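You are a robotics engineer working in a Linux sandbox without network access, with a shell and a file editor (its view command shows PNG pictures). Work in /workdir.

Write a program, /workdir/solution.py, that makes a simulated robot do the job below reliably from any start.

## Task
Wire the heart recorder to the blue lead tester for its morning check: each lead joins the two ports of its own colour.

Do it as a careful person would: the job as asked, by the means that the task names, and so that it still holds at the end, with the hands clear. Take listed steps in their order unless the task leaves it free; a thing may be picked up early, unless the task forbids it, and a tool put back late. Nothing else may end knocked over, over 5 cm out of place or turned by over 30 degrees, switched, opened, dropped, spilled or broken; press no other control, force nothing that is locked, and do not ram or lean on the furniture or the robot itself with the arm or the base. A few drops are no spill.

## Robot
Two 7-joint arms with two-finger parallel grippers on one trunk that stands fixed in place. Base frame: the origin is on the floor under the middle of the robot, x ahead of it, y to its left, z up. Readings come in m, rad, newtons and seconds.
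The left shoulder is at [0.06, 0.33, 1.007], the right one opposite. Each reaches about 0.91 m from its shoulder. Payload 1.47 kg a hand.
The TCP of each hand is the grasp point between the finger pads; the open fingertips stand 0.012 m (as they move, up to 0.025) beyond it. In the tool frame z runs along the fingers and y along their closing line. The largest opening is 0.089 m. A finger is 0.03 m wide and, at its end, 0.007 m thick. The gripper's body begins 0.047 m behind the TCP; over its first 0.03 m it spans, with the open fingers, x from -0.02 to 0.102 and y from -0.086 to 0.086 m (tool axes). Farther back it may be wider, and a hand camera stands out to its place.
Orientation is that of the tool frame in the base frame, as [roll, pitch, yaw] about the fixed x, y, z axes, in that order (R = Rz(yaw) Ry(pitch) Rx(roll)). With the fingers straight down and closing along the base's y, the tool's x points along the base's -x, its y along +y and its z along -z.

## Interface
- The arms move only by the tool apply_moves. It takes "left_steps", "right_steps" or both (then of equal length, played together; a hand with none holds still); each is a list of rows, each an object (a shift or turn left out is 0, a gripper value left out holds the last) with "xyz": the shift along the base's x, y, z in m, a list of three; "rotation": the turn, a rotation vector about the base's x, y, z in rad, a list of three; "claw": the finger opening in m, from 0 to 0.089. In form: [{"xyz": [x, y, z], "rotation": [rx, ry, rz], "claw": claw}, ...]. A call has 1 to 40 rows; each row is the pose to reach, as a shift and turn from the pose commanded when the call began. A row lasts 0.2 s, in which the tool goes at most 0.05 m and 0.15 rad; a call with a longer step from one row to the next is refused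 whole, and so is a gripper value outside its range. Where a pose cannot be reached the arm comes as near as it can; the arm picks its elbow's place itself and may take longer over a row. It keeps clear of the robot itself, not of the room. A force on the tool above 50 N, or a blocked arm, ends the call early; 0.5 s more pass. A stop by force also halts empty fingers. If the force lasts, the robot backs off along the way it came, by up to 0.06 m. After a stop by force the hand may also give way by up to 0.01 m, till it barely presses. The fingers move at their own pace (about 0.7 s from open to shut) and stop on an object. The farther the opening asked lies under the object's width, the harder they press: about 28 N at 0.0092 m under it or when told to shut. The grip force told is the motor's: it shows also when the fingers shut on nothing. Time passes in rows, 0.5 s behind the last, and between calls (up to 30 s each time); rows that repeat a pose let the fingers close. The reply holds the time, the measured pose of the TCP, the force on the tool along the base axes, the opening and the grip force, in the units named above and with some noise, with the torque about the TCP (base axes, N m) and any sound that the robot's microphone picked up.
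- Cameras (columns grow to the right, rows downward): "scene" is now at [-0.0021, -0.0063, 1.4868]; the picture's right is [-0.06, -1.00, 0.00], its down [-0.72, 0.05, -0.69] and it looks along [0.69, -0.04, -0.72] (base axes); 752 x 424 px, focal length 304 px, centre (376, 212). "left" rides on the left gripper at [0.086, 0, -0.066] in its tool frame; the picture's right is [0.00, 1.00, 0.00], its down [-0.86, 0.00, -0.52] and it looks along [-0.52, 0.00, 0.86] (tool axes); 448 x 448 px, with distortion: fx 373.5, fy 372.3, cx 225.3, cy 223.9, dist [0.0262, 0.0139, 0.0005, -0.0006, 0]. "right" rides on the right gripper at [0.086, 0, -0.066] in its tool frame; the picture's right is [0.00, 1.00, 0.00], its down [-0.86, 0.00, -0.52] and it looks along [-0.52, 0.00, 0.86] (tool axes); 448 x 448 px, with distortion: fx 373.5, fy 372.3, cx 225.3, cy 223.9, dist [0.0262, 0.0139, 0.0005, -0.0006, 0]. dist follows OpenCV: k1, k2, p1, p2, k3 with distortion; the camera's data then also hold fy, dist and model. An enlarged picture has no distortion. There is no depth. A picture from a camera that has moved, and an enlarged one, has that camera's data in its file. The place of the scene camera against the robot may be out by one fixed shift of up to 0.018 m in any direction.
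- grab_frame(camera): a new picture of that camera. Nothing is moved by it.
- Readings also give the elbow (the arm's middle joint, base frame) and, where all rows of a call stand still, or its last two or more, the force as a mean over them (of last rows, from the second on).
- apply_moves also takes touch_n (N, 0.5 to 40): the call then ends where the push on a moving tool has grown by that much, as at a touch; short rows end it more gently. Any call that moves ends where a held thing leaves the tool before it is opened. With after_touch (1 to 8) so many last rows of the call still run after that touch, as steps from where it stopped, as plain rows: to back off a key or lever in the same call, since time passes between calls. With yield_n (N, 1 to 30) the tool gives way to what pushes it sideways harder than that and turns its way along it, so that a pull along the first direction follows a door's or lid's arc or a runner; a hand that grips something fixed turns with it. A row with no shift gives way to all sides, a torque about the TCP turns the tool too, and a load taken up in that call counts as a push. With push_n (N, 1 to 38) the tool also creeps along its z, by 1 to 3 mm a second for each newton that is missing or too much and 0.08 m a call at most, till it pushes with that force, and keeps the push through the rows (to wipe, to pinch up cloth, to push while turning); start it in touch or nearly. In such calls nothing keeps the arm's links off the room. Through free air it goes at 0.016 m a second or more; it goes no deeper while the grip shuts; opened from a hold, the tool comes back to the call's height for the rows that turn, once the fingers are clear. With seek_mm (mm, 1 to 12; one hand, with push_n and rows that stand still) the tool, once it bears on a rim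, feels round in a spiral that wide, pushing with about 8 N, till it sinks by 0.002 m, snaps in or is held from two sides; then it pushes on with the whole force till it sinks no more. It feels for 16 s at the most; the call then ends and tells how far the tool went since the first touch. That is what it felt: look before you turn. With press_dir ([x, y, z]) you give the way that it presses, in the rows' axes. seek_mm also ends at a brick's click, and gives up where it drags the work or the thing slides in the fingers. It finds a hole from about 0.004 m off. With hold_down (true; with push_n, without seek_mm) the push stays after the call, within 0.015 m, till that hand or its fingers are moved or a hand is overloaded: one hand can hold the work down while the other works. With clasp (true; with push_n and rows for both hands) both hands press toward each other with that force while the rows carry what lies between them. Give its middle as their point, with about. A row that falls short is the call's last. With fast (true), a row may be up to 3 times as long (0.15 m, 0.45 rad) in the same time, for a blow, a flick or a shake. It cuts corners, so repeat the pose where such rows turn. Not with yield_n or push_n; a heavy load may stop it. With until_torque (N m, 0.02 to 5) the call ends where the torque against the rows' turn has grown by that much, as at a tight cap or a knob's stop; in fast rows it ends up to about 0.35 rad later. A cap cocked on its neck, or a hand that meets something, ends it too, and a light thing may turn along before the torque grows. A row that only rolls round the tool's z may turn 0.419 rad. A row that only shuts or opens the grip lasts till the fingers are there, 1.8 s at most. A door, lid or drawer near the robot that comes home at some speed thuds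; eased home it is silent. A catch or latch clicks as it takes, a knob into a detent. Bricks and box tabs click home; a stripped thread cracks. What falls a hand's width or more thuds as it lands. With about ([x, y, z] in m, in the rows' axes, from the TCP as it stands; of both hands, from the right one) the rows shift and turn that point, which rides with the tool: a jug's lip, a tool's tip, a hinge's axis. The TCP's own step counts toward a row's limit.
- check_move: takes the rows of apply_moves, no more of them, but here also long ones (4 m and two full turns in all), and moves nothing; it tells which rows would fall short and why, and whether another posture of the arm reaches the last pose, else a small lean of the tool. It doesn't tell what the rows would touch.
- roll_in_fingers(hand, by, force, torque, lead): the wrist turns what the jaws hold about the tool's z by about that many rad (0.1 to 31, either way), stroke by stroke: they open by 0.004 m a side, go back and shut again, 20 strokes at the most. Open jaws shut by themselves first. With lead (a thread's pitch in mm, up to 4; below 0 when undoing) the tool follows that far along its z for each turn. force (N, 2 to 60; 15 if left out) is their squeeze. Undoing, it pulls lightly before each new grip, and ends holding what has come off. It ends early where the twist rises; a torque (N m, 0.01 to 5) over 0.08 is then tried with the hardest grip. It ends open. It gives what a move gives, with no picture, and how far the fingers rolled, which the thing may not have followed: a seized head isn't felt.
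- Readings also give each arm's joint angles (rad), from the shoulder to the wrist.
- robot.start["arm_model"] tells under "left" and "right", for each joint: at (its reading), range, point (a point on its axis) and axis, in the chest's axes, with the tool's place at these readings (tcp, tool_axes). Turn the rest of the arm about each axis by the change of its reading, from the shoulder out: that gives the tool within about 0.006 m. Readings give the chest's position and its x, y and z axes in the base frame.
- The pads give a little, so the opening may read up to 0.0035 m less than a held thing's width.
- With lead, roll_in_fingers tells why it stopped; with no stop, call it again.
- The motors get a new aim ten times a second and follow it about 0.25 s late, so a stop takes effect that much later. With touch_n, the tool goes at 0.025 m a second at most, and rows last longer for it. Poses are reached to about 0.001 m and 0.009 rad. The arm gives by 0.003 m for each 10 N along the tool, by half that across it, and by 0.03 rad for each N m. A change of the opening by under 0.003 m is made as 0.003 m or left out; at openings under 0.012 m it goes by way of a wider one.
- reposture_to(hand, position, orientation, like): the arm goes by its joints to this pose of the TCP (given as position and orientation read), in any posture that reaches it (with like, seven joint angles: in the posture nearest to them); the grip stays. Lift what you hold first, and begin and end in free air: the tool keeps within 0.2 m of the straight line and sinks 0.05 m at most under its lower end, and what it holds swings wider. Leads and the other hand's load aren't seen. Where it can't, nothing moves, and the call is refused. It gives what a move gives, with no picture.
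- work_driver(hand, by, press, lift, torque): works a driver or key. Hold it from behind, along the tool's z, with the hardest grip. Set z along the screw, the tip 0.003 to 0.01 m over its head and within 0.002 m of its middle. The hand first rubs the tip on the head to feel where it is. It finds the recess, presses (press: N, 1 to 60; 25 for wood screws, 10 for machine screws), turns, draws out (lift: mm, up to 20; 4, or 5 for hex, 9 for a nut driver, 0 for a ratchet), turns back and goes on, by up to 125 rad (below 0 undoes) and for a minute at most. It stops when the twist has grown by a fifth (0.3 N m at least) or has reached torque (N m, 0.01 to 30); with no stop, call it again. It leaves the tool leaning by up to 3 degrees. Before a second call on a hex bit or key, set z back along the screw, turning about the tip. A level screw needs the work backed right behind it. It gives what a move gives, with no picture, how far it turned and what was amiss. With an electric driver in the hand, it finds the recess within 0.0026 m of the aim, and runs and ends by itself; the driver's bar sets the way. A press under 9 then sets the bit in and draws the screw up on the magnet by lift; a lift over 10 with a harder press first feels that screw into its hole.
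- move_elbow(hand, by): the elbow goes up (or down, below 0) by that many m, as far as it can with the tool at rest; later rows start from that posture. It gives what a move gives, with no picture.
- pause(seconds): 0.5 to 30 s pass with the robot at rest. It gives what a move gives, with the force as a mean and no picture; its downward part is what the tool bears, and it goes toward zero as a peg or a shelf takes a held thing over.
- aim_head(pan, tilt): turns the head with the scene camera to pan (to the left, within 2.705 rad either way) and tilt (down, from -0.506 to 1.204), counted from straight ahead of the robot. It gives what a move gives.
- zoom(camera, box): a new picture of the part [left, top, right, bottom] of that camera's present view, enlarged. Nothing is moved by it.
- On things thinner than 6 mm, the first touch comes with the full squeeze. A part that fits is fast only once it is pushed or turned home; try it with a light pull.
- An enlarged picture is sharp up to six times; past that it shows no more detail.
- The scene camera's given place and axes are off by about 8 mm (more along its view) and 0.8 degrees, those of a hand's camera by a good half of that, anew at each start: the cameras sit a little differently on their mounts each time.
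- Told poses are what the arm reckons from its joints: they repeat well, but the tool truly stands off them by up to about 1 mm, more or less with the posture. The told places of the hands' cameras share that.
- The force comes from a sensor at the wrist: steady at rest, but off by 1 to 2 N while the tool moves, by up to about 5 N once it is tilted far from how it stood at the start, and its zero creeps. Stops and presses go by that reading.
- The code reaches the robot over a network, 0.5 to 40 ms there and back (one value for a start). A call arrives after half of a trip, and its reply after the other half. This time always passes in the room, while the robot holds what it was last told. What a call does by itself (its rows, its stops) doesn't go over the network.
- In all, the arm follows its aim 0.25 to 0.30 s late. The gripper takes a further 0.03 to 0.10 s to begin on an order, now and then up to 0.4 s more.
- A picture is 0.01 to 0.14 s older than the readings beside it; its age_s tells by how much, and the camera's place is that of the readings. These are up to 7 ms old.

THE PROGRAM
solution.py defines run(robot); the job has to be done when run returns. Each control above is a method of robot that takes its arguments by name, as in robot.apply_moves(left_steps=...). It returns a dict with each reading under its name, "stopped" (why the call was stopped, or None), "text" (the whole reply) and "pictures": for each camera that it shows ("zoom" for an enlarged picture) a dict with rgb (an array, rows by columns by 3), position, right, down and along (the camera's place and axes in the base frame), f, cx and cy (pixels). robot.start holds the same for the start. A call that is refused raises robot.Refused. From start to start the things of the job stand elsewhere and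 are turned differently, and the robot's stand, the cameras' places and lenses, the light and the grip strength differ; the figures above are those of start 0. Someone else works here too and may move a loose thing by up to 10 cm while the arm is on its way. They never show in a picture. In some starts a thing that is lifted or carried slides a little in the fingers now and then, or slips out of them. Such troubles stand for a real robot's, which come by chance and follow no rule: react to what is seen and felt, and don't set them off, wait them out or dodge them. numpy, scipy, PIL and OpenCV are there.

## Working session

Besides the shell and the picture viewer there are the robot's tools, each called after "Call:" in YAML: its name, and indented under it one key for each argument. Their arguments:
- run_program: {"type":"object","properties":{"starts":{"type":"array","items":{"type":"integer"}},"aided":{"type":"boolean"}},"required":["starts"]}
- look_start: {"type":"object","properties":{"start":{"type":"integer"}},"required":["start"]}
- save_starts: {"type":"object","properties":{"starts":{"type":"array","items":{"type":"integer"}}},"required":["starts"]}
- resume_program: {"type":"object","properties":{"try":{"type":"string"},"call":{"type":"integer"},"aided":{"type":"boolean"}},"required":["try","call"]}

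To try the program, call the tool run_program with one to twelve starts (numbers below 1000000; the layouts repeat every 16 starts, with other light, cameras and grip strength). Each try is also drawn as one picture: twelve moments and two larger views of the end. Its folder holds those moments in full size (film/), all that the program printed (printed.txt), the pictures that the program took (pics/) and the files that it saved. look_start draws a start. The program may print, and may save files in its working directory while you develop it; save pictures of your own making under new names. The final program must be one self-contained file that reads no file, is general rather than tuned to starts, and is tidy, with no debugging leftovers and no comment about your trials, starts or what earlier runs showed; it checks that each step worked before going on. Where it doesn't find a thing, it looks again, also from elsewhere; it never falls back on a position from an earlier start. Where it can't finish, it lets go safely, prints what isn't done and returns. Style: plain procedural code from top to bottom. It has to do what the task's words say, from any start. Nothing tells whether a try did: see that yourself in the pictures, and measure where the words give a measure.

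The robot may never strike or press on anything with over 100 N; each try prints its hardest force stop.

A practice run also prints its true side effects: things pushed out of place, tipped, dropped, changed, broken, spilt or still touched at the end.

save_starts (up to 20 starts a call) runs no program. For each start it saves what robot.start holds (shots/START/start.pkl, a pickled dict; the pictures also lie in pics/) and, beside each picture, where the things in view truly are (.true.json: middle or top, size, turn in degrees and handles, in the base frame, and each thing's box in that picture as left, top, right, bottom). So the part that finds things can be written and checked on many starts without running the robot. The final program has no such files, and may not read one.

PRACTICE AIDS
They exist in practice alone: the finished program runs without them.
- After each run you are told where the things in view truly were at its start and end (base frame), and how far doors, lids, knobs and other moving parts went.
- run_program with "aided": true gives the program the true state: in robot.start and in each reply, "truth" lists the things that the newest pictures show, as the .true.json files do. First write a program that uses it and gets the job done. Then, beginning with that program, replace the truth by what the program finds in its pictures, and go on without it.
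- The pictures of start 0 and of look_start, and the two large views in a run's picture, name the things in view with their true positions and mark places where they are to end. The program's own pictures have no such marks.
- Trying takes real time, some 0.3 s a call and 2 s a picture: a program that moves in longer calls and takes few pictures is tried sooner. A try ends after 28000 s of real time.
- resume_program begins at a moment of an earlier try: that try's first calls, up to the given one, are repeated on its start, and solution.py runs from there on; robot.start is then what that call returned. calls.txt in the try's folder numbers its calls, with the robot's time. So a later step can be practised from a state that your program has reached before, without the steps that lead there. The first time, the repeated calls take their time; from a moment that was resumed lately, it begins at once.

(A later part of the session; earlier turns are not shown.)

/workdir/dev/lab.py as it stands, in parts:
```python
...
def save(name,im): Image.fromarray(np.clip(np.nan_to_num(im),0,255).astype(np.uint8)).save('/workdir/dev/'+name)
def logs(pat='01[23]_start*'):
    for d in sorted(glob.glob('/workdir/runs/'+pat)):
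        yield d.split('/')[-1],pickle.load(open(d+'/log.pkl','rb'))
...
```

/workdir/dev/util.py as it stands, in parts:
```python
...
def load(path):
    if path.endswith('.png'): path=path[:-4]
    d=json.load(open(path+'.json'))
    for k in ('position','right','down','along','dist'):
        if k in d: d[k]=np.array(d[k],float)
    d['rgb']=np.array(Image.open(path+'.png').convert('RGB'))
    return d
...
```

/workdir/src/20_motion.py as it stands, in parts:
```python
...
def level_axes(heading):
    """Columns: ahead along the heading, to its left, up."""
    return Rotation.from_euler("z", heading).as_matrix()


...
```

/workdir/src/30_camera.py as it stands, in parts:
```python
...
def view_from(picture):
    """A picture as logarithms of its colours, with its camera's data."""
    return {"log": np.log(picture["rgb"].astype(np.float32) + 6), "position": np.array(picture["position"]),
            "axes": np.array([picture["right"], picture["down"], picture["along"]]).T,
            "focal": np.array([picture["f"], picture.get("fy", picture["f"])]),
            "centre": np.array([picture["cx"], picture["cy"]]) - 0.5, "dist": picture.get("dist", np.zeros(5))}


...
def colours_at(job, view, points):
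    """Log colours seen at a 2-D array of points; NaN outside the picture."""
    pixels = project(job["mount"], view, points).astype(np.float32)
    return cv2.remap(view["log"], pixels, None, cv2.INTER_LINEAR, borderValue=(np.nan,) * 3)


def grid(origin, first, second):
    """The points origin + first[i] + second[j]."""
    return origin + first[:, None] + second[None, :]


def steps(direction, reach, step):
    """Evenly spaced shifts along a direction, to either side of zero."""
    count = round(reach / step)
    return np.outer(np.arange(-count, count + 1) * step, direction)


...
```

```bash
cd /workdir; ls; ls src dev; cat src/10_head.py src/20_motion.py src/30_camera.py
```

```text
dev
pics
runs
shots
solution.py
src
start0
dev:
a.png
b.png
c1.py
e1.py
e2.py
e3.py
e4.py
e5.py
e6.py
e7.py
e8.py
exp_common.py
ik2.py
kin.py
lab.py
m1.py
m2.py
mont.py
montage.py
scene0.png
scene1.png
t1.py
t2.py
t3.py
t4.py
t5.py
util.py

src:
10_head.py
20_motion.py
30_camera.py
40_panels.py
50_plugs.py
"""Wire the heart recorder to the lead tester: each lead joins the two ports of its own colour.

The right hand does the work. It leans back so that its camera looks straight down on the plug
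that it holds. Lengths are in m, forces in N and angles in rad; `job` is a dict with the robot,
its last reply and what has been found so far.
"""
import itertools

import cv2
import numpy as np
from scipy.optimize import least_squares
from scipy.spatial.transform import Rotation

UP = np.array([0.0, 0.0, 1.0])
COLOURS = ("red", "green", "black", "white")
# What tells each colour from its surroundings, as weights on the logarithms of red, green and blue.
TINTS = np.array([[2.5, -2.5, 0], [-2.5, 2.5, 0], [-1.2, -1.2, -1.2], [1.2, 1.2, 1.2]], np.float32).T

# The bench and the two devices. The bench's height is only where the search begins; it is measured.
USUAL_BENCH = 0.74
DEVICE_SIZE = np.array([0.24, 0.21, 0.085])
PORT_HEIGHT = 0.042
PORT_PITCH = 0.042
DISC_RADIUS = 0.013

# A plug, measured along its axis from the middle of its body.
PLUG_RADIUS = 0.006
BODY_END = 0.014
PIN_TIP = 0.028
SEATED_DEPTH = 0.009

# The hand at its lean.
LEAN = np.radians(40)
FINGER_DROP = 0.0287
GRIP_AHEAD = 0.0054
BODY_AHEAD = 0.014
FINGERTIP = np.array([0.0150, 0, 0.0239])
CAMERA_AHEAD = 0.0235


# ---------------------------------------------------------------- moving the arm

def level_axes(heading):
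    """Columns: ahead along the heading, to its left, up."""
    return Rotation.from_euler("z", heading).as_matrix()


def leaning(heading):
    """Tool axes with the fingers pointing down and ahead, and the camera above their tips."""
    sin, cos = np.sin(LEAN), np.cos(LEAN)
    return level_axes(heading) @ np.array([[cos, 0, sin], [0, -1, 0], [sin, 0, -cos]])


def tool_pose(job):
    reply = job["reply"]
    return np.array(reply["right_position"]), Rotation.from_euler("xyz", reply["right_orientation"]).as_matrix()


def arm_places(job, joints):
    """TCP, tool axes, elbow and the tip of the elbow's housing at these joint angles."""
    model = job["robot"].start["arm_model"]["right"]
    turns = Rotation.from_rotvec(np.array(model["axis"]) * (joints - model["at"])[:, None]).as_matrix()
    axes, origin = np.array(job["reply"]["chest axes"]).T, np.array(job["reply"]["chest position"])
    for number, (point, turn) in enumerate(zip(np.array(model["point"]), turns)):
        if number == 3:
            elbow = origin + axes @ point
            housing = elbow - 0.125 * axes @ model["axis"][3]
        origin = origin + axes @ (point - turn @ point)
        axes = axes @ turn
    return origin + axes @ model["tcp"], axes @ np.array(model["tool_axes"]).T, elbow, housing


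def best_posture(job, position, axes):
    """Joint angles for a pose, with the elbow tucked in and the forearm untwisted; None if out of reach."""
    def misfit(joints):
        tcp, tool, elbow, housing = arm_places(job, joints)
        return np.r_[1000 * (tcp - position), 300 * Rotation.from_matrix(tool @ axes.T).as_rotvec(),
                     60 * max(0, job["right bound"] - min(housing[1], elbow[1] - 0.06)), 60 * max(0, elbow[1] + 0.16),
                     0.5 * joints[2], 1.5 * joints[4], 10 * max(0, abs(joints[6]) - 2.7)]

    low, high = np.array(job["robot"].start["arm_model"]["right"]["range"]).T
    bearing = np.arctan2(position[1] + 0.33, position[0] - 0.06)
    twist = (bearing - np.arctan2(axes[1, 0], axes[0, 0]) + np.pi) % (2 * np.pi) - np.pi
    low[4], high[4] = -1.3, 1.3
    seed = np.clip([bearing + 0.3, 0.5, -0.4, 2.0, 0, 0.3, twist], low + 0.05, high - 0.05)
    fit = least_squares(misfit, seed, bounds=(low + 0.02, high - 0.02), xtol=1e-4, ftol=1e-4, max_nfev=80)
    return fit.x if np.linalg.norm(fit.fun[:6]) < 1 and fit.cost < 6 else None


def swing(job, position, axes):
    """Go to a pose in free air by the joints, so that the elbow stays tucked in. Tells if it went."""
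    joints = best_posture(job, position, axes)
    if joints is None:
        return False
    try:
        job["reply"] = job["robot"].reposture_to(
            hand="right", position=position.tolist(), like=joints.tolist(),
            orientation=Rotation.from_matrix(axes).as_euler("xyz").tolist())
    except job["robot"].Refused:
        return False
    return not job["reply"]["stopped"]


def nudge(job, shift, turn=(0, 0, 0), step=0.03, rest=0, claw=None, **options):
    """Shift and turn the tool along a straight line, in rows no longer than `step`."""
    count = int(np.clip(np.ceil(max(np.linalg.norm(shift) / step, np.linalg.norm(turn) / 0.12)), 1, 40 - rest))
    rows = []
    for part in np.minimum(np.arange(1, count + rest + 1) / count, 1):
        rows.append({"xyz": (part * np.array(shift)).tolist(), "rotation": (part * np.array(turn)).tolist()})
        if claw is not None:
            rows[-1]["claw"] = float(claw)
    job["reply"] = job["robot"].apply_moves(right_steps=rows, **options)
    return not job["reply"]["stopped"]


def glide(job, position, axes, **options):
    """Go straight to a nearby pose. Tells if nothing stopped the hand."""
    here, tool = tool_pose(job)
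    return nudge(job, position - here, Rotation.from_matrix(axes @ tool.T).as_rotvec(), **options)


def set_claw(job, opening):
    nudge(job, (0, 0, 0), claw=opening)


def park_left_arm(job):
    shift = np.array([0.33, 0.38, 1.12]) - job["reply"]["left_position"]
    count = int(np.linalg.norm(shift) / 0.04) + 1
    job["reply"] = job["robot"].apply_moves(
        left_steps=[{"xyz": (shift * row / count).tolist()} for row in range(1, count + 1)])


# ---------------------------------------------------------------- the hand's camera

def view_from(picture):
    """A picture as logarithms of its colours, with its camera's data."""
    return {"log": np.log(picture["rgb"].astype(np.float32) + 6), "position": np.array(picture["position"]),
            "axes": np.array([picture["right"], picture["down"], picture["along"]]).T,
            "focal": np.array([picture["f"], picture.get("fy", picture["f"])]),
            "centre": np.array([picture["cx"], picture["cy"]]) - 0.5, "dist": picture.get("dist", np.zeros(5))}


def take_view(job, box=None):
    if box is None:
        return view_from(job["robot"].grab_frame(camera="right")["pictures"]["right"])
    return view_from(job["robot"].zoom(camera="right", box=box)["pictures"]["zoom"])


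def project(mount, view, points):
    """Pixels of points. `mount` is how the camera sits off its told place: a shift and a turn in its axes."""
    turn = Rotation.from_rotvec(mount[3:]).as_matrix()
    local = (points - view["position"] - view["axes"] @ mount[:3]) @ (view["axes"] @ turn)
    x, y = np.moveaxis(local[..., :2] / np.maximum(local[..., 2:], 1e-3), -1, 0)
    k1, k2, p1, p2, _ = view["dist"]
    square = np.minimum(x * x + y * y, 2)
    gain = 1 + square * (k1 + k2 * square) + 2 * (p1 * y + p2 * x)
    return np.stack([x * gain + p2 * square, y * gain + p1 * square], -1) * view["focal"] + view["centre"]


def colours_at(job, view, points):
    """Log colours seen at a 2-D array of points; NaN outside the picture."""
    pixels = project(job["mount"], view, points).astype(np.float32)
    return cv2.remap(view["log"], pixels, None, cv2.INTER_LINEAR, borderValue=(np.nan,) * 3)


def grid(origin, first, second):
    """The points origin + first[i] + second[j]."""
    return origin + first[:, None] + second[None, :]


def steps(direction, reach, step):
    """Evenly spaced shifts along a direction, to either side of zero."""
    count = round(reach / step)
    return np.outer(np.arange(-count, count + 1) * step, direction)


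def outline_scores(job, view, centres, outline, margin):
    """For each place of a grid and each colour, up to 1: how well a patch of that colour has this outline.

    The outline is a list of points from its centre, each with the direction out of the patch.
    """
    total = np.zeros(centres.shape[:2] + (len(COLOURS),), np.float32)
    for point, outward in outline:
        inner, outer = (colours_at(job, view, centres + point + way * margin * outward) for way in (-1, 1))
        total += np.tanh(np.nan_to_num(inner - outer) @ TINTS)
    return total / len(outline)


def fit_outline(job, view, centre, plane, reach, outline, colour):
    """Slide an outline in a plane onto a patch of that colour. Gives its centre and its score."""
    for reach, step, margin in ((reach, 0.001, 0.0018), (0.002, 0.00025, 0.001)):
        centres = grid(centre, steps(plane[0], reach, step), steps(plane[1], reach, step))
        scores = outline_scores(job, view, centres, outline, margin)[..., COLOURS.index(colour)]
        if scores.max() < 0.05:
            return centre, 0
        near = np.linalg.norm(centres - centres.reshape(-1, 3)[scores.argmax()], axis=-1) < 2 * margin
        weights = np.maximum(scores - 0.85 * scores.max(), 0) * near
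        centre = np.tensordot(weights, centres, 2) / weights.sum()
    return centre, scores.max()


def fingertip_sighting(job, view):
    """Where the tips of the shut fingers are, and the pixel at which they show."""
    position, tool = tool_pose(job)
    right, down, _ = view["axes"].T
    outline = [(side * 0.0065 * right + back * down, side * right) for side in (-1, 1) for back in (0.002, 0.003, 0.004)]
    outline += [(side * across * right, -down) for side in (-1, 1) for across in (0.003, 0.004, 0.005)]
    seen, _ = fit_outline(job, view, position + tool @ FINGERTIP, (right, down), 0.016, outline, "black")
    return view, position + tool @ FINGERTIP, project(job["mount"], view, seen)
```

```bash
cd /workdir; cat src/40_panels.py src/50_plugs.py
```

```text
# ---------------------------------------------------------------- finding the ports

def disc_outline(heading, count):
    angles = (np.arange(count) + 0.5) * 2 * np.pi / count
    spokes = [level_axes(heading) @ [0, np.cos(angle), np.sin(angle)] for angle in angles]
    return [(DISC_RADIUS * spoke, spoke) for spoke in spokes]


def port_place(panel, colour):
    return panel["middle"] + level_axes(panel["heading"])[:, 1] * (1.5 - panel["order"].index(colour)) * PORT_PITCH


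def search_panels(job, views, middle, reach, headings, orders):
    """Rows of four discs, in one of these orders of colours, around a place: the best first."""
    found = []
    for heading in headings:
        ahead, left, _ = level_axes(heading).T
        centres = grid(middle, steps(ahead, reach[0], 0.0015), steps(-left, reach[1] + 1.5 * PORT_PITCH, PORT_PITCH / 14))
        scores = np.max([outline_scores(job, view, centres, disc_outline(heading, 8), 0.003) for view in views], axis=0)
        width = scores.shape[1] - 3 * 14
        for order in orders:
            rows = np.mean([scores[:, 14 * slot:14 * slot + width, COLOURS.index(colour)]
                            for slot, colour in enumerate(order)], axis=0)
            for _ in range(2):
                i, j = np.unravel_index(rows.argmax(), rows.shape)
                found.append({"score": rows[i, j], "middle": centres[i, j + 21], "heading": heading, "order": order})
                rows[:, max(0, j - 50):j + 50] = -1
    return sorted(found, key=lambda panel: -panel["score"])


def disc_sightings(job, view, panel):
    """The pixel of each of the panel's discs that shows clearly, by its colour."""
    plane = (UP, level_axes(panel["heading"])[:, 1])
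    outline = disc_outline(panel["heading"], 32)
    fits = {colour: fit_outline(job, view, port_place(panel, colour), plane, 0.009, outline, colour) for colour in COLOURS}
    return {colour: project(job["mount"], view, centre) for colour, (centre, score) in fits.items() if score > 0.3}


def moved_panel(panel, change):
    return dict(panel, middle=panel["middle"] + [change[0], change[1], 0], heading=panel["heading"] + change[2])


def calibrate(job, views, fingertips):
    """Fit the camera's mount, the ports' height and both panels to all that the views show."""
    discs = [(view, number, colour, pixel) for view in views for number, panel in enumerate(job["panels"])
             for colour, pixel in disc_sightings(job, view, panel).items()]

    def misfit(unknown):
        mount, rise = unknown[:6], unknown[6] * UP
        panels = [moved_panel(panel, change) for panel, change in zip(job["panels"], unknown[7:].reshape(-1, 3))]
        errors = [project(mount, view, port_place(panels[number], colour) + rise) - pixel
                  for view, number, colour, pixel in discs]
        errors += [3 * (project(mount, view, place) - pixel) for view, place, pixel in fingertips]
        return np.concatenate(errors + [mount[:3] / 0.004, mount[3:] / 0.008])

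    unknown = least_squares(misfit, np.r_[job["mount"], np.zeros(7)], loss="soft_l1", x_scale=0.001).x
    job["mount"] = unknown[:6]
    job["bench"] += unknown[6]
    for panel, change in zip(job["panels"], unknown[7:].reshape(-1, 3)):
        panel.update(moved_panel(panel, change))
        panel["middle"][2] += unknown[6]


def refit_panel(job, view, panel, colour=None):
    """Follow a small shift of the panel, minding one port above all. Tells the colours of the discs seen."""
    discs = disc_sightings(job, view, panel)

    def misfit(change):
        errors = [(project(job["mount"], view, port_place(moved_panel(panel, change), name)) - pixel)
                  * (5 if name == colour else 0.5) for name, pixel in discs.items()]
        return np.concatenate(errors + [change / [0.02, 0.02, 0.01]])

    panel.update(moved_panel(panel, least_squares(misfit, np.zeros(3), loss="soft_l1", x_scale=0.001).x))
    return list(discs)


# ---------------------------------------------------------------- finding the plugs

def obstacles(job):
    """The devices and the plugs in their ports, each as an origin, level axes and a box in them."""
    boxes = []
    for panel in job["panels"]:
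        axes = level_axes(panel["heading"])
        low = np.array([0, -DEVICE_SIZE[1] / 2, -PORT_HEIGHT])
        boxes.append((panel["middle"], axes, low, low + DEVICE_SIZE))
        for colour in panel["plugged"]:
            boxes.append((port_place(panel, colour), axes, np.array([-0.05, -0.007, -0.007]), np.array([0, 0.007, 0.007])))
    return boxes


def bench_map(job, view, middle, reach, step):
    """The bench from above, at the height of a lying plug: how much of each lead's colour it shows where."""
    origin = np.r_[middle[:2], job["bench"] + PLUG_RADIUS]
    points = grid(origin, steps([1, 0, 0], reach[0], step), steps([0, 1, 0], reach[1], step))
    colours = colours_at(job, view, points)
    pixels = project(job["mount"], view, points)
    behind_fingers = (pixels[..., 1] > 250) & (np.abs(pixels[..., 0] - view["centre"][0]) > 105)
    hidden = (behind_fingers | np.isnan(colours[..., 0])).astype(np.uint8)
    for place, axes, low, high in obstacles(job):
        corners = place + np.array(list(itertools.product(*zip(low, high)))) @ axes.T
        outline = cv2.convexHull(project(job["mount"], view, corners).astype(np.int32))
        shape = cv2.fillConvexPoly(np.zeros(view["log"].shape[:2], np.uint8), outline, 1)
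        hidden |= cv2.remap(shape, pixels.astype(np.float32), None, cv2.INTER_NEAREST)
    seen = hidden == 0
    colours[~seen] = np.median(colours[seen], axis=0) if seen.any() else 0
    coarse = cv2.resize(colours, None, fx=step / 0.003, fy=step / 0.003, interpolation=cv2.INTER_AREA)
    ground = cv2.resize(cv2.medianBlur((coarse * 45).astype(np.uint8), 17) / np.float32(45), seen.shape[::-1])
    red, green, blue = np.moveaxis(colours - ground, -1, 0)
    plain = np.clip(1.4 - 3 * np.abs(red - green), 0, 1)
    shares = [(red - green - 0.1) / 0.5, (green - red - 0.1) / 0.5,
              plain * (-(red + green) / 2 - 0.3) / 0.5, plain * (blue - 0.08) / 0.3]
    shares = np.clip(np.stack(shares, -1), 0, 1) * seen[..., None]
    return {"view": view, "points": points, "shares": shares.astype(np.float32), "seen": seen, "step": step}


def plug_pattern(heading, step):
    """Weights about the middle of a plug's body that add up to 1 over the plug and to 0 over a wide patch."""
    ahead, left, _ = level_axes(heading).T
    points = grid(0, steps([1, 0, 0], 0.033, step), steps([0, 1, 0], 0.033, step))
    along, across = points @ ahead, np.abs(points @ left)

    def box(rear, front, inner, outer):
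        depth = np.minimum.reduce([along - rear, front - along, outer - across, across - inner])
        inside = np.clip(depth / step + 0.5, 0, 1)
        return inside / inside.sum()

    body = 0.8 * box(-BODY_END, BODY_END, 0.003, PLUG_RADIUS) + 0.2 * box(-0.028, -BODY_END, -1, 0.003)
    around = 0.6 * box(-0.020, BODY_END, 0.007, 0.011) + 0.4 * box(BODY_END, 0.022, -1, PLUG_RADIUS)
    return (body - around).astype(np.float32)


def plug_outline(heading):
    """The sides and the front of the body, and the sides of the cone behind it."""
    ahead, left, _ = level_axes(heading).T
    sides = [(along, PLUG_RADIUS) for along in (-0.012, -0.006, 0, 0.006, 0.012)] + [(-0.017, 0.0038), (-0.022, 0.0028)]
    outline = [(along * ahead + way * across * left, way * left) for along, across in sides for way in (-1, 1)]
    return outline + [(BODY_END * ahead + across * left, ahead) for across in (-0.0045, -0.0035, 0.0035, 0.0045)]


def fit_plug(job, view, plug):
    """Set a plug's place and heading by its outline; its score becomes the mean of both tests."""
    fits = []
    for heading in plug["heading"] + np.radians(np.arange(-8, 9, 4)):
        plane = level_axes(heading).T[:2]
        middle, score = fit_outline(job, view, plug["middle"], plane, 0.004, plug_outline(heading), plug["colour"])
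        fits.append((score, heading, middle))
    score, heading, middle = max(fits, key=lambda fit: fit[0])
    return dict(plug, middle=middle, heading=heading, score=(plug["score"] + score) / 2, parts=(plug["score"], score))


def find_plugs(job, bench, colours):
    """The plugs on a map of the bench: colour, middle of the body, heading of the pin and score."""
    headings = np.radians(np.arange(-180, 180, 10))
    patterns = [plug_pattern(heading, bench["step"]) for heading in headings]
    plugs = []
    for colour in colours:
        share = bench["shares"][..., COLOURS.index(colour)]
        scores = np.array([cv2.filter2D(share, -1, pattern, borderType=cv2.BORDER_CONSTANT) for pattern in patterns])
        for _ in range(5):
            turn, i, j = np.unravel_index(scores.argmax(), scores.shape)
            if scores.max() < 0.2:
                break
            middle = bench["points"][i, j]
            plug = {"colour": colour, "middle": middle, "heading": headings[turn], "score": scores.max()}
            plugs.append(fit_plug(job, bench["view"], plug))
            scores[:, np.linalg.norm(bench["points"] - middle, axis=-1) < 0.025] = 0
    return [plug for plug in plugs if plug["score"] > 0.3]
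```

```bash
cd /workdir; cat dev/lab.py dev/c1.py dev/t4.py dev/t3.py dev/mont.py
```

```text
import sys,pickle,glob,time,types,numpy as np,cv2
exec(''.join(open(f).read() for f in sorted(glob.glob('/workdir/src/[1-7]*.py'))),globals())
from PIL import Image
np.set_printoptions(precision=4,suppress=True,linewidth=220)
def save(name,im): Image.fromarray(np.clip(np.nan_to_num(im),0,255).astype(np.uint8)).save('/workdir/dev/'+name)
def logs(pat='01[23]_start*'):
    for d in sorted(glob.glob('/workdir/runs/'+pat)):
        yield d.split('/')[-1],pickle.load(open(d+'/log.pkl','rb'))
def true_panels(L):
    T={}
    for e in L:
        for t in e['truth'] or []:
            if t['name'] in('heart recorder','lead tester'):
                yaw=np.radians((t['yaw']+45)%90-45); f=np.array(t['centre'])-level_axes(yaw)[:,0]*(0.12 if 'rec' in t['name'] else 0.07); f[2]=0.782
                T[t['name']]=(f,yaw)
    return [T['heart recorder'],T['lead tester']]

import pickle
def rep(job,tag):
    r=job['reply']
    if r['stopped'] or 'False' in tag or 'leant' in r['text']: print(tag,'t',r['time_s'],'p',r['right_position'],'q',np.round(r['right_joint angles'],2).tolist(),'el',np.round(r['right_elbow'],2).tolist(),r['stopped'],[l for l in r['text'].split('\n') if 'leant' in l or 'reach' in l])
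LOG=[]
def snap(job,tag,box=None):
    rb=job['robot']
    r=rb.grab_frame(camera='right') if box is None else rb.zoom(camera='right',box=box)
    p=list(r['pictures'].values())[0]
    LOG.append(dict(tag=tag,pic=p,reply={k:v for k,v in job['reply'].items() if k not in('pictures','truth')},truth=r.get('truth')))
    return r
def run(robot):
    job={'robot':robot,'reply':robot.start,'right bound':-0.40}
    park_left_arm(job)
    T={}; P={}
    def keep(r):
        for t in r['truth']:
            if t['name'] in('heart recorder',) or 'tester' in t['name']: T[t['name']]=t
            if 'plug' in t['name']: P[(t['name'],round(t['centre'][1],2))]=t
    for k,y in enumerate((-0.27,-0.13,0.01)):
        ok=swing(job,np.array([0.51,y,0.99]),leaning(0)); rep(job,'survey %s'%ok)
        if k==1: set_claw(job,0.0)
        keep(snap(job,'survey'))
        if k==1: set_claw(job,0.089)
    job['right bound']=min(-0.40,min(t['centre'][1] for t in T.values())-0.063-0.13)
    for name,t in sorted(T.items()):
        yaw=np.radians((t['yaw']+45)%90-45); A=level_axes(yaw)
        depth=0.24 if 'recorder' in name else 0.14
        face=np.array(t['centre'])-A[:,0]*depth/2; face[2]=0.782
        ok=swing(job,face+A@[-0.14,0,0.10],leaning(yaw)); rep(job,'panel %s'%ok)
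        keep(snap(job,'panel '+name))
        set_claw(job,0.012)
        for side,off in ((0.063,0.05),(0.021,0.04),(-0.021,0.03),(-0.063,0.04)):
            ok=swing(job,face+A@[-0.044-off,side,0.024],leaning(yaw)); rep(job,'port %s'%ok)
            snap(job,'port %s %.3f %.3f'%(name,side,off),box=[104,10,344,250])
        swing(job,face+A@[-0.17,0,0.12],leaning(yaw))
        set_claw(job,0.089)
    for side in (1,-1):
      for key,t in sorted(P.items()):
        other=[u for k,u in P.items() if k[0]==key[0] and k!=key]
        s=np.sign(t['centre'][1]-other[0]['centre'][1]) if other else (1 if t['centre'][1]>-0.2 else -1)
        if s!=side: continue
        A=level_axes(s*np.pi/2)
        ok=swing(job,np.array(t['centre'])+A@[-0.03,0,0.125],leaning(s*np.pi/2)); rep(job,'plug %s'%ok)
        snap(job,'plug '+key[0])
      swing(job,np.array([0.55,-0.15,0.9]),leaning(0))
    pickle.dump(LOG,open('log.pkl','wb'))
from lab import *
mode=sys.argv[1]
TP=[];FP=[];E=[]
for name,L in logs():
    job=pickle.load(open('/workdir/runs/'+name+'/cal.pkl','rb'))
    allT={(t['name'],tuple(t['centre'])):t for e in L for t in e['truth'] if 'plug' in t['name']}.values()
    for k,e in enumerate(L):
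        if not e['tag'].startswith(mode) or e['reply']['right_finger_gap']<0.05: continue
        v=view_from(e['pic']); t=time.time()
        b=bench_map(job,v,v['position']+[0.09,0,0],(0.15,0.24),0.0015) if mode=='survey' else bench_map(job,v,v['position'],(0.09,0.09),0.001)
        pl=find_plugs(job,b,COLOURS); t=time.time()-t
        for p in pl:
            c=p['middle']+0.002*level_axes(p['heading'])[:,0]
            T=[t for t in allT if p['colour'] in t['name']]
            d=[np.linalg.norm(c[:2]-t['centre'][:2]) for t in T]
            ok=d and min(d)<0.012
            if ok:
                t=T[np.argmin(d)]; err=(c-t['centre'])@level_axes(p['heading'])
                if p['score']>0.55: E.append((err[0]*1000,err[1]*1000,(np.degrees(p['heading'])-90-t['yaw']+90)%180-90,COLOURS.index(p['colour']),np.sign(np.sin(p['heading']))))
            (TP if ok else FP).append((round(float(p['score']),2),np.round(p['parts'],2).tolist(),name[4:],k,p['colour'],round(float(min(d+[9])*1000),1),round(np.degrees(p['heading'])),c[:2].round(3).tolist(),project(job['mount'],v,c).round().tolist()))
        for t in allT:
            if not any(p['colour'] in t['name'] and np.linalg.norm(p['middle'][:2]-t['centre'][:2])<0.012 for p in pl):
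                ij=((np.array(t['centre'])-b['points'][0,0])[:2]/b['step']).round().astype(int); m=int(0.02/b['step'])
                if (ij>m).all() and (ij<np.array(b['seen'].shape)-m).all() and b['seen'][ij[0]-m//2:ij[0]+m//2,ij[1]-m:ij[1]+m].all(): print('MISS',name,k,t['name'])
print(len(TP),*sorted(TP)[:10],sep='\n'); print('FP',len(FP),*sorted(FP)[::-1][:12],sep='\n')
E=np.array(E)
for c in range(4):
  for s in (1,-1):
    e=E[(E[:,3]==c)&(E[:,4]==s)]; print(COLOURS[c],s,len(e),e[:,:2].mean(0).round(1),e[:,:2].std(0).round(1),np.abs(e[:,:2]).max(0).round(1),np.median(np.abs(e[:,2])).round(1))
from lab import *
for name,L in logs():
    job={'mount':np.zeros(6),'bench':0.74}
    E=[e for e in L if e['tag']=='survey' or e['tag'].startswith('panel')]
    V=[view_from(e['pic']) for e in E]
    job['reply']=E[1]['reply']; F=[fingertip_sighting(job,V[1])]
    TP=true_panels(L)
    P=search_panels(job,V,np.array([0.72,-0.18,0.782]),(0.12,0.3),np.radians(np.arange(-28,17,4)),[('white','black','green','red'),('black','white','red','green')])
    P=[P[0],next(p for p in P if abs(p['middle'][1]-P[0]['middle'][1])>0.16)]
    P.sort(key=lambda p:-p['middle'][1]); job['panels']=P
    for p in P: p['plugged']=[]
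    calibrate(job,V,F); x=job['mount']
    out=[]
    for e in L:
        if e['tag'].startswith('port'):
            w=e['tag'].split(); pn=dict(P[0 if 'rec' in e['tag'] else 1]); col=pn['order'][int(round(1.5-float(w[-2])/0.042))]
            v=view_from(e['pic']); a=port_place(pn,col)
            c,sc=fit_outline(job,v,a,(UP,level_axes(pn['heading'])[:,1]),0.009,disc_outline(pn['heading'],32),col)
            out.append('%s%.1f:%+.1f,%+.1f'%(col[0],sc,*(1000*(c-a)[1:])))
    print(name[4:],'mount',(x[:3]*1000).round(1),np.degrees(x[3:6]).round(2),'z %.4f'%job['bench'],*[(1000*(P[k]['middle']-TP[k][0])[:2]).round(1).tolist() for k in range(2)]); print('     ',*out)
    job.pop('reply'); pickle.dump(job,open('/workdir/runs/'+name+'/cal.pkl','wb'))
import sys, numpy as np, cv2
from PIL import Image
# usage: mont.py out cols scale files...
out=sys.argv[1]; cols=int(sys.argv[2]); sc=float(sys.argv[3]); fs=sys.argv[4:]
ims=[]
for f in fs:
    im=np.array(Image.open(f).convert('RGB'))
    if sc!=1: im=cv2.resize(im,None,fx=sc,fy=sc,interpolation=cv2.INTER_CUBIC if sc>1 else cv2.INTER_AREA)
    im=im.copy(); cv2.putText(im,'/'.join(f.split('/')[-1:])[:-4],(4,14),0,0.45,(255,255,0),1)
    ims.append(im)
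H=max(i.shape[0] for i in ims); W=max(i.shape[1] for i in ims)
rows=(len(ims)+cols-1)//cols
m=np.zeros((rows*H,cols*W,3),np.uint8)
for k,im in enumerate(ims):
    m[(k//cols)*H:(k//cols)*H+im.shape[0],(k%cols)*W:(k%cols)*W+im.shape[1]]=im
Image.fromarray(m).save(out)
```

```bash
cd /workdir/dev; time python3 t4.py plug; ls ../runs; ls ../runs/012_start16/pics | head -40
```

```text
MISS 013_start21 16 white plug
MISS 013_start24 15 white plug
MISS 013_start27 14 white plug
214
(0.33, [0.25, 0.4099999964237213], 'start26', 20, 'black', 6.6, 90, [0.65, -0.37], [121.0, 299.0])
(0.35, [0.3799999952316284, 0.3100000023841858], 'start23', 20, 'red', 1.5, 94, [0.617, -0.35], [302.0, 449.0])
(0.37, [0.25999999046325684, 0.49000000953674316], 'start20', 19, 'green', 6.7, -86, [0.574, -0.376], [365.0, 232.0])
(0.37, [0.3100000023841858, 0.4399999976158142], 'start27', 16, 'white', 4.1, 84, [0.579, -0.086], [227.0, 274.0])
(0.38, [0.38999998569488525, 0.3799999952316284], 'start20', 14, 'red', 4.3, -88, [0.63, 0.035], [351.0, 242.0])
(0.4, [0.27000001072883606, 0.5299999713897705], 'start25', 16, 'white', 1.7, 92, [0.625, -0.042], [228.0, 270.0])
(0.4, [0.2800000011920929, 0.5199999809265137], 'start29', 20, 'black', 2.7, -74, [0.652, -0.224], [117.0, 437.0])
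(0.42, [0.30000001192092896, 0.5400000214576721], 'start23', 16, 'red', 8.5, 96, [0.616, 0.033], [132.0, 140.0])
(0.42, [0.30000001192092896, 0.5400000214576721], 'start24', 16, 'white', 1.6, 88, [0.626, -0.06], [227.0, 272.0])
(0.42, [0.3799999952316284, 0.46000000834465027], 'start23', 16, 'white', 4.9, 92, [0.678, -0.054], [229.0, 274.0])
FP
876
(0.68, [0.8199999928474426, 0.5299999713897705], 'start27', 18, 'white', 135.3, -140, [0.472, -0.546], [340.0, 177.0])
(0.67, [0.7599999904632568, 0.5799999833106995], 'start29', 18, 'white', 116.7, -124, [0.476, -0.335], [306.0, 163.0])
(0.65, [0.7400000095367432, 0.5699999928474426], 'start23', 18, 'white', 196.5, -140, [0.471, -0.512], [337.0, 186.0])
(0.64, [0.7599999904632568, 0.5199999809265137], 'start26', 18, 'white', 142.8, -134, [0.475, -0.468], [330.0, 160.0])
(0.63, [0.7900000214576721, 0.47999998927116394], 'start30', 18, 'white', 113.5, -120, [0.472, -0.349], [304.0, 156.0])
(0.63, [0.7300000190734863, 0.5299999713897705], 'start27', 18, 'white', 113.1, 48, [0.489, -0.53], [315.0, 201.0])
(0.63, [0.7300000190734863, 0.5299999713897705], 'start26', 18, 'white', 117.9, 46, [0.492, -0.449], [303.0, 190.0])
(0.6, [0.7699999809265137, 0.41999998688697815], 'start21', 18, 'white', 142.9, -122, [0.48, -0.363], [322.0, 155.0])
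(0.6, [0.6800000071525574, 0.5199999809265137], 'start24', 18, 'white', 186.9, -144, [0.523, -0.616], [344.0, 194.0])
(0.59, [0.7099999785423279, 0.47999998927116394], 'start28', 20, 'white', 107.3, -122, [0.488, -0.363], [347.0, 144.0])
(0.59, [0.6700000166893005, 0.5], 'start21', 18, 'white', 119.0, 50, [0.494, -0.344], [301.0, 183.0])
(0.58, [0.6899999976158142, 0.47999998927116394], 'start24', 18, 'white', 164.5, 30, [0.545, -0.601], [311.0, 217.0])
red 1 22 [ 0.9 -0.2] [1.2 1.3] [3.7 2.6] 5.0
red -1 31 [ 0.9 -0.3] [2.  1.2] [6.7 2.3] 6.0
green 1 20 [ 0.6 -0. ] [1.  1.2] [2.3 2.3] 5.0
green -1 18 [0.7 0. ] [0.7 1.2] [1.8 1.9] 5.5
black 1 31 [ 0.6 -0. ] [2.7 1.4] [9.1 2.6] 5.0
black -1 20 [1.2 0.3] [1.3 1.1] [4.6 2.4] 5.0
white 1 16 [1.8 0.6] [1.3 1.3] [6.1 2.6] 4.0
white -1 31 [ 0.8 -0.1] [1.1 1.4] [3.4 3.2] 6.0
002_start0
003_start0
004_start0
005_start0
006_start0
007_start0
008_start0
009_start0
009_start2
009_start5
009_start8
010_start3
011_start3
012_start16
012_start17
012_start18
012_start19
013_start20
013_start21
013_start22
013_start23
013_start24
013_start25
013_start26
013_start27
013_start28
013_start29
013_start30
013_start31
000_left.json
000_left.png
000_right.json
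000_right.png
000_scene.json
000_scene.png
004_right.json
004_right.png
007_right.json
007_right.png
011_right.json
011_right.png
014_right.json
014_right.png
017_zoom.json
017_zoom.png
019_zoom.json
019_zoom.png
021_zoom.json
021_zoom.png
032_right.json
032_right.png
034_zoom.json
034_zoom.png
037_zoom.json
037_zoom.png
039_zoom.json
039_zoom.png
real	0m50.280s
user	0m50.222s
sys	0m0.219s
```

View /workdir/start0/pics/000_scene.png

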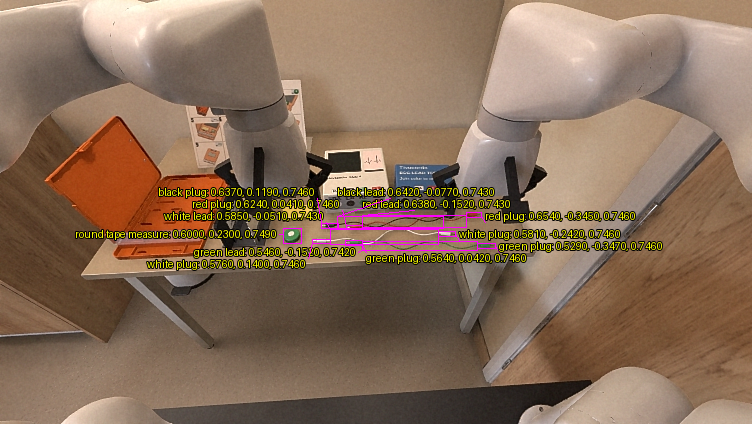

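```bash
cd /workdir/dev; cat > t6.py <<'EOF'
from lab import *
name=sys.argv[1]
for n,L in logs('01[23]_start'+name):
    ims=[e['pic']['rgb'] for e in L if e['tag'].startswith('survey') or e['tag'].startswith('plug')]
    while len(ims)%4: ims.append(ims[0]*0)
    save('a.png',np.vstack([np.hstack(ims[i:i+4]) for i in range(0,len(ims),4)]))
EOF
python3 t6.py 27
```

```text
(no output)
```

View /workdir/dev/a.png

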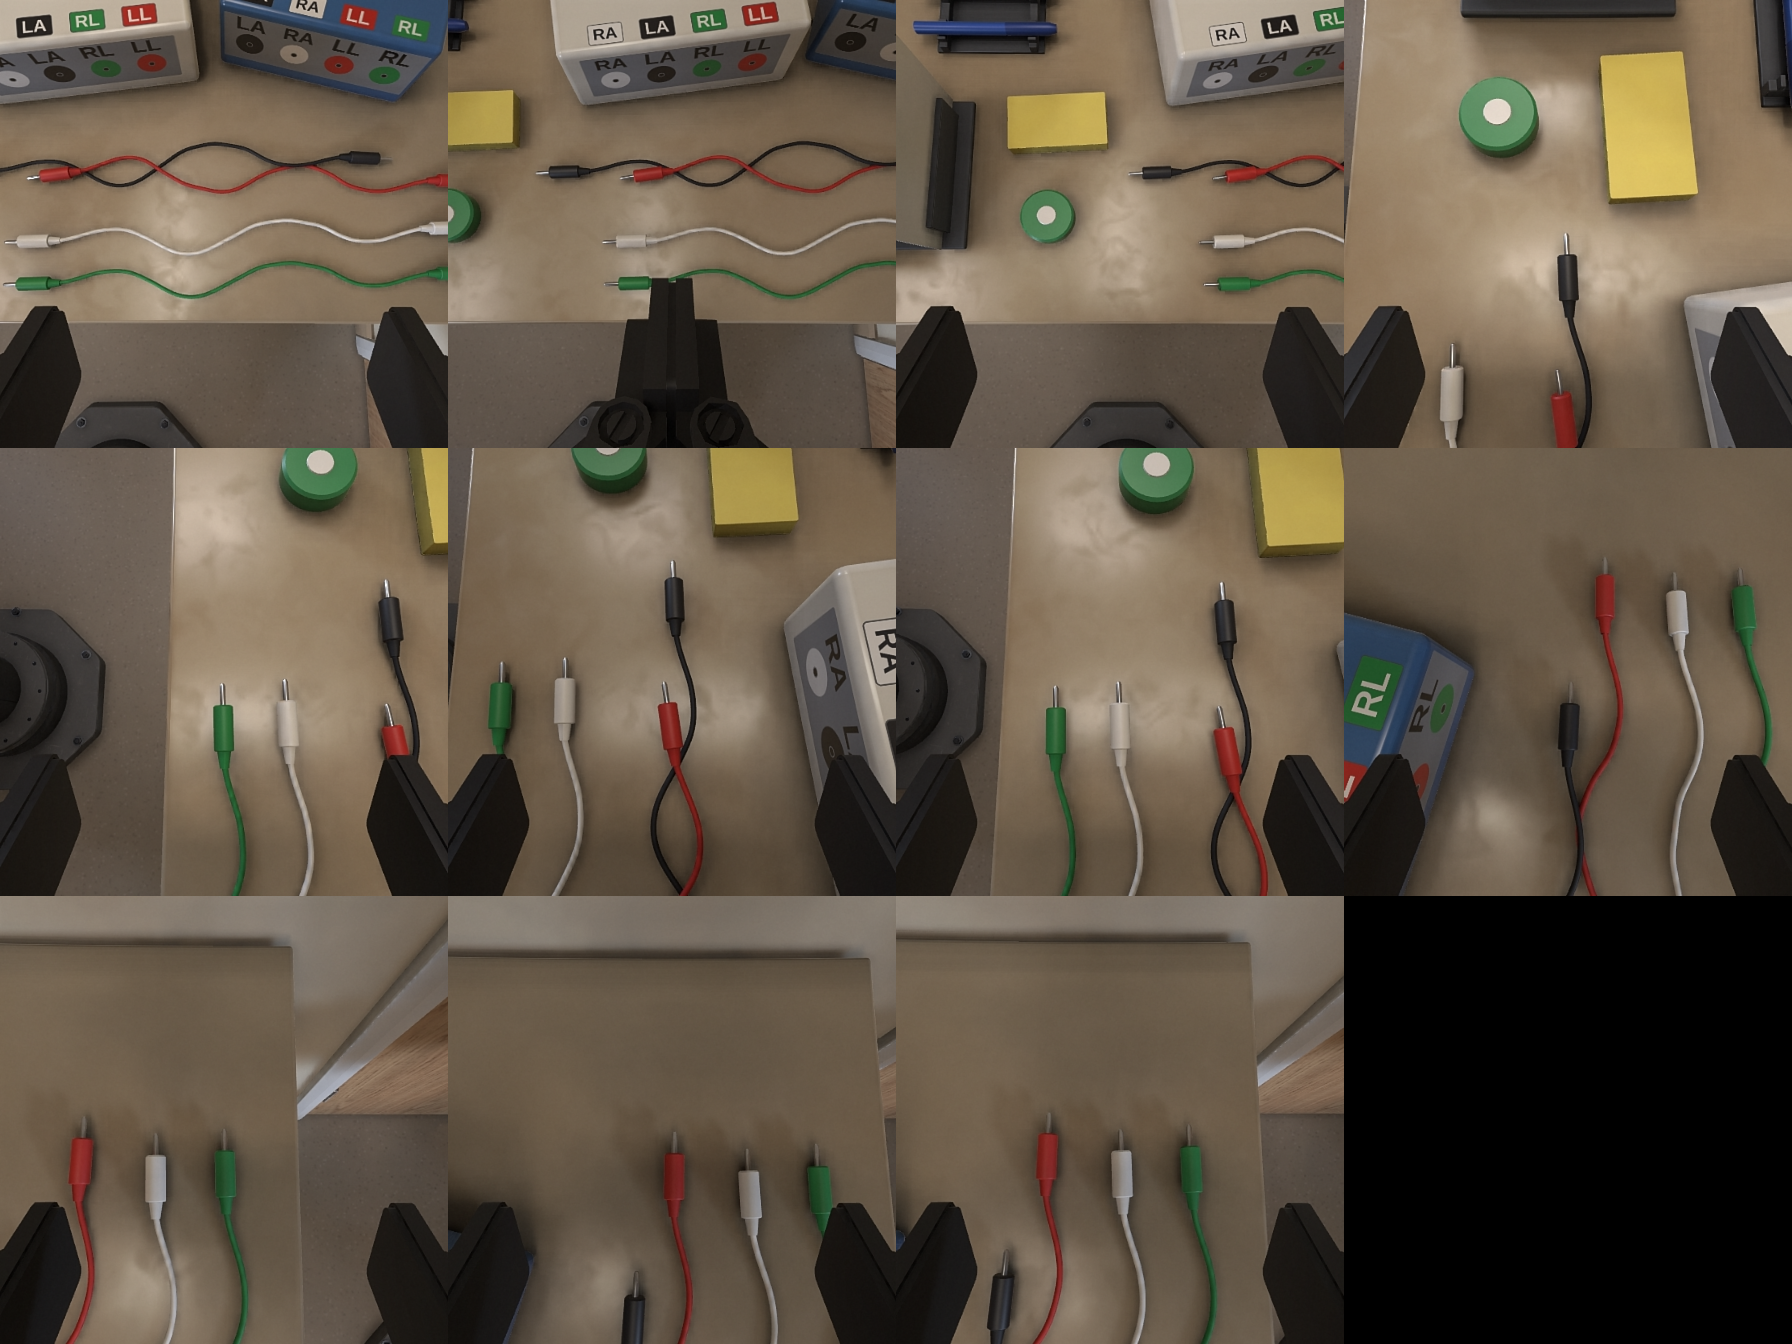

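```bash
cd /workdir/dev; cat > t7.py <<'EOF'
from lab import *
rows=[]
for name,L in logs():
    job=pickle.load(open('/workdir/runs/'+name+'/cal.pkl','rb'))
    seen={}
    for e in L:
        for t in e['truth']:
            if 'plug' in t['name'] or 'lead' in t['name'] and 'tester' not in t['name']: continue
            seen.setdefault(t['name'],[]).append(t['centre'])
    for k,v in seen.items():
        d=np.ptp(np.array(v),axis=0).max()
        if d>0.003: print(name,k,d)
    P={}
    for e in L:
        for t in e['truth']:
            if 'plug' in t['name']: P.setdefault(t['name'],set()).add(tuple(np.round(t['centre'][:2],2)))
    for k,v in P.items():
        if len(v)>2: print(name,k,v)
    for e in L:
        if e['tag']=='plug white plug':
            v=view_from(e['pic'])
            T=[t for t in e['truth'] if t['name']=='white plug']
            t=min(T,key=lambda t:np.linalg.norm(np.array(t['centre'])[:2]-v['position'][:2]))
            h=np.arctan2(*(-v['axes'][:2,1])[::-1]); A=level_axes(h)
            pts=grid(np.array(t['centre']),steps(-A[:,0],0.04,0.0004),steps(-A[:,1],0.02,0.0004))
            c=colours_at(job,v,pts)
            rows.append((np.sign(h),np.exp(c)-6, (c[...,2]-c[...,0])))
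rows.sort(key=lambda r:-r[0])
a=np.hstack([r[1] for r in rows[:16]]); b=np.hstack([(r[2]-np.nanmedian(r[2]))*600+100 for r in rows[:16]])
c=np.hstack([r[1] for r in rows[16:32]]); d=np.hstack([(r[2]-np.nanmedian(r[2]))*600+100 for r in rows[16:32]])
save('a.png',np.vstack([a,np.dstack([b]*3),c,np.dstack([d]*3)]))
EOF
python3 t7.py
```

```text
013_start25 chart marker 0.04400000000000004
013_start26 chart marker 0.04399999999999993Traceback (most recent call last):
  File "/workdir/dev/t7.py", line 31, in <module>
    save('a.png',np.vstack([a,np.dstack([b]*3),c,np.dstack([d]*3)]))
                 ~~~~~~~~~^^^^^^^^^^^^^^^^^^^^^^^^^^^^^^^^^^^^^^^^^
    return _nx.concatenate(arrs, 0, dtype=dtype, casting=casting)
           ~~~~~~~~~~~~~~~^^^^^^^^^^^^^^^^^^^^^^^^^^^^^^^^^^^^^^^
ValueError: all the input array dimensions except for the concatenation axis must match exactly, but along dimension 1, the array at index 0 has size 1616 and the array at index 2 has size 808
```

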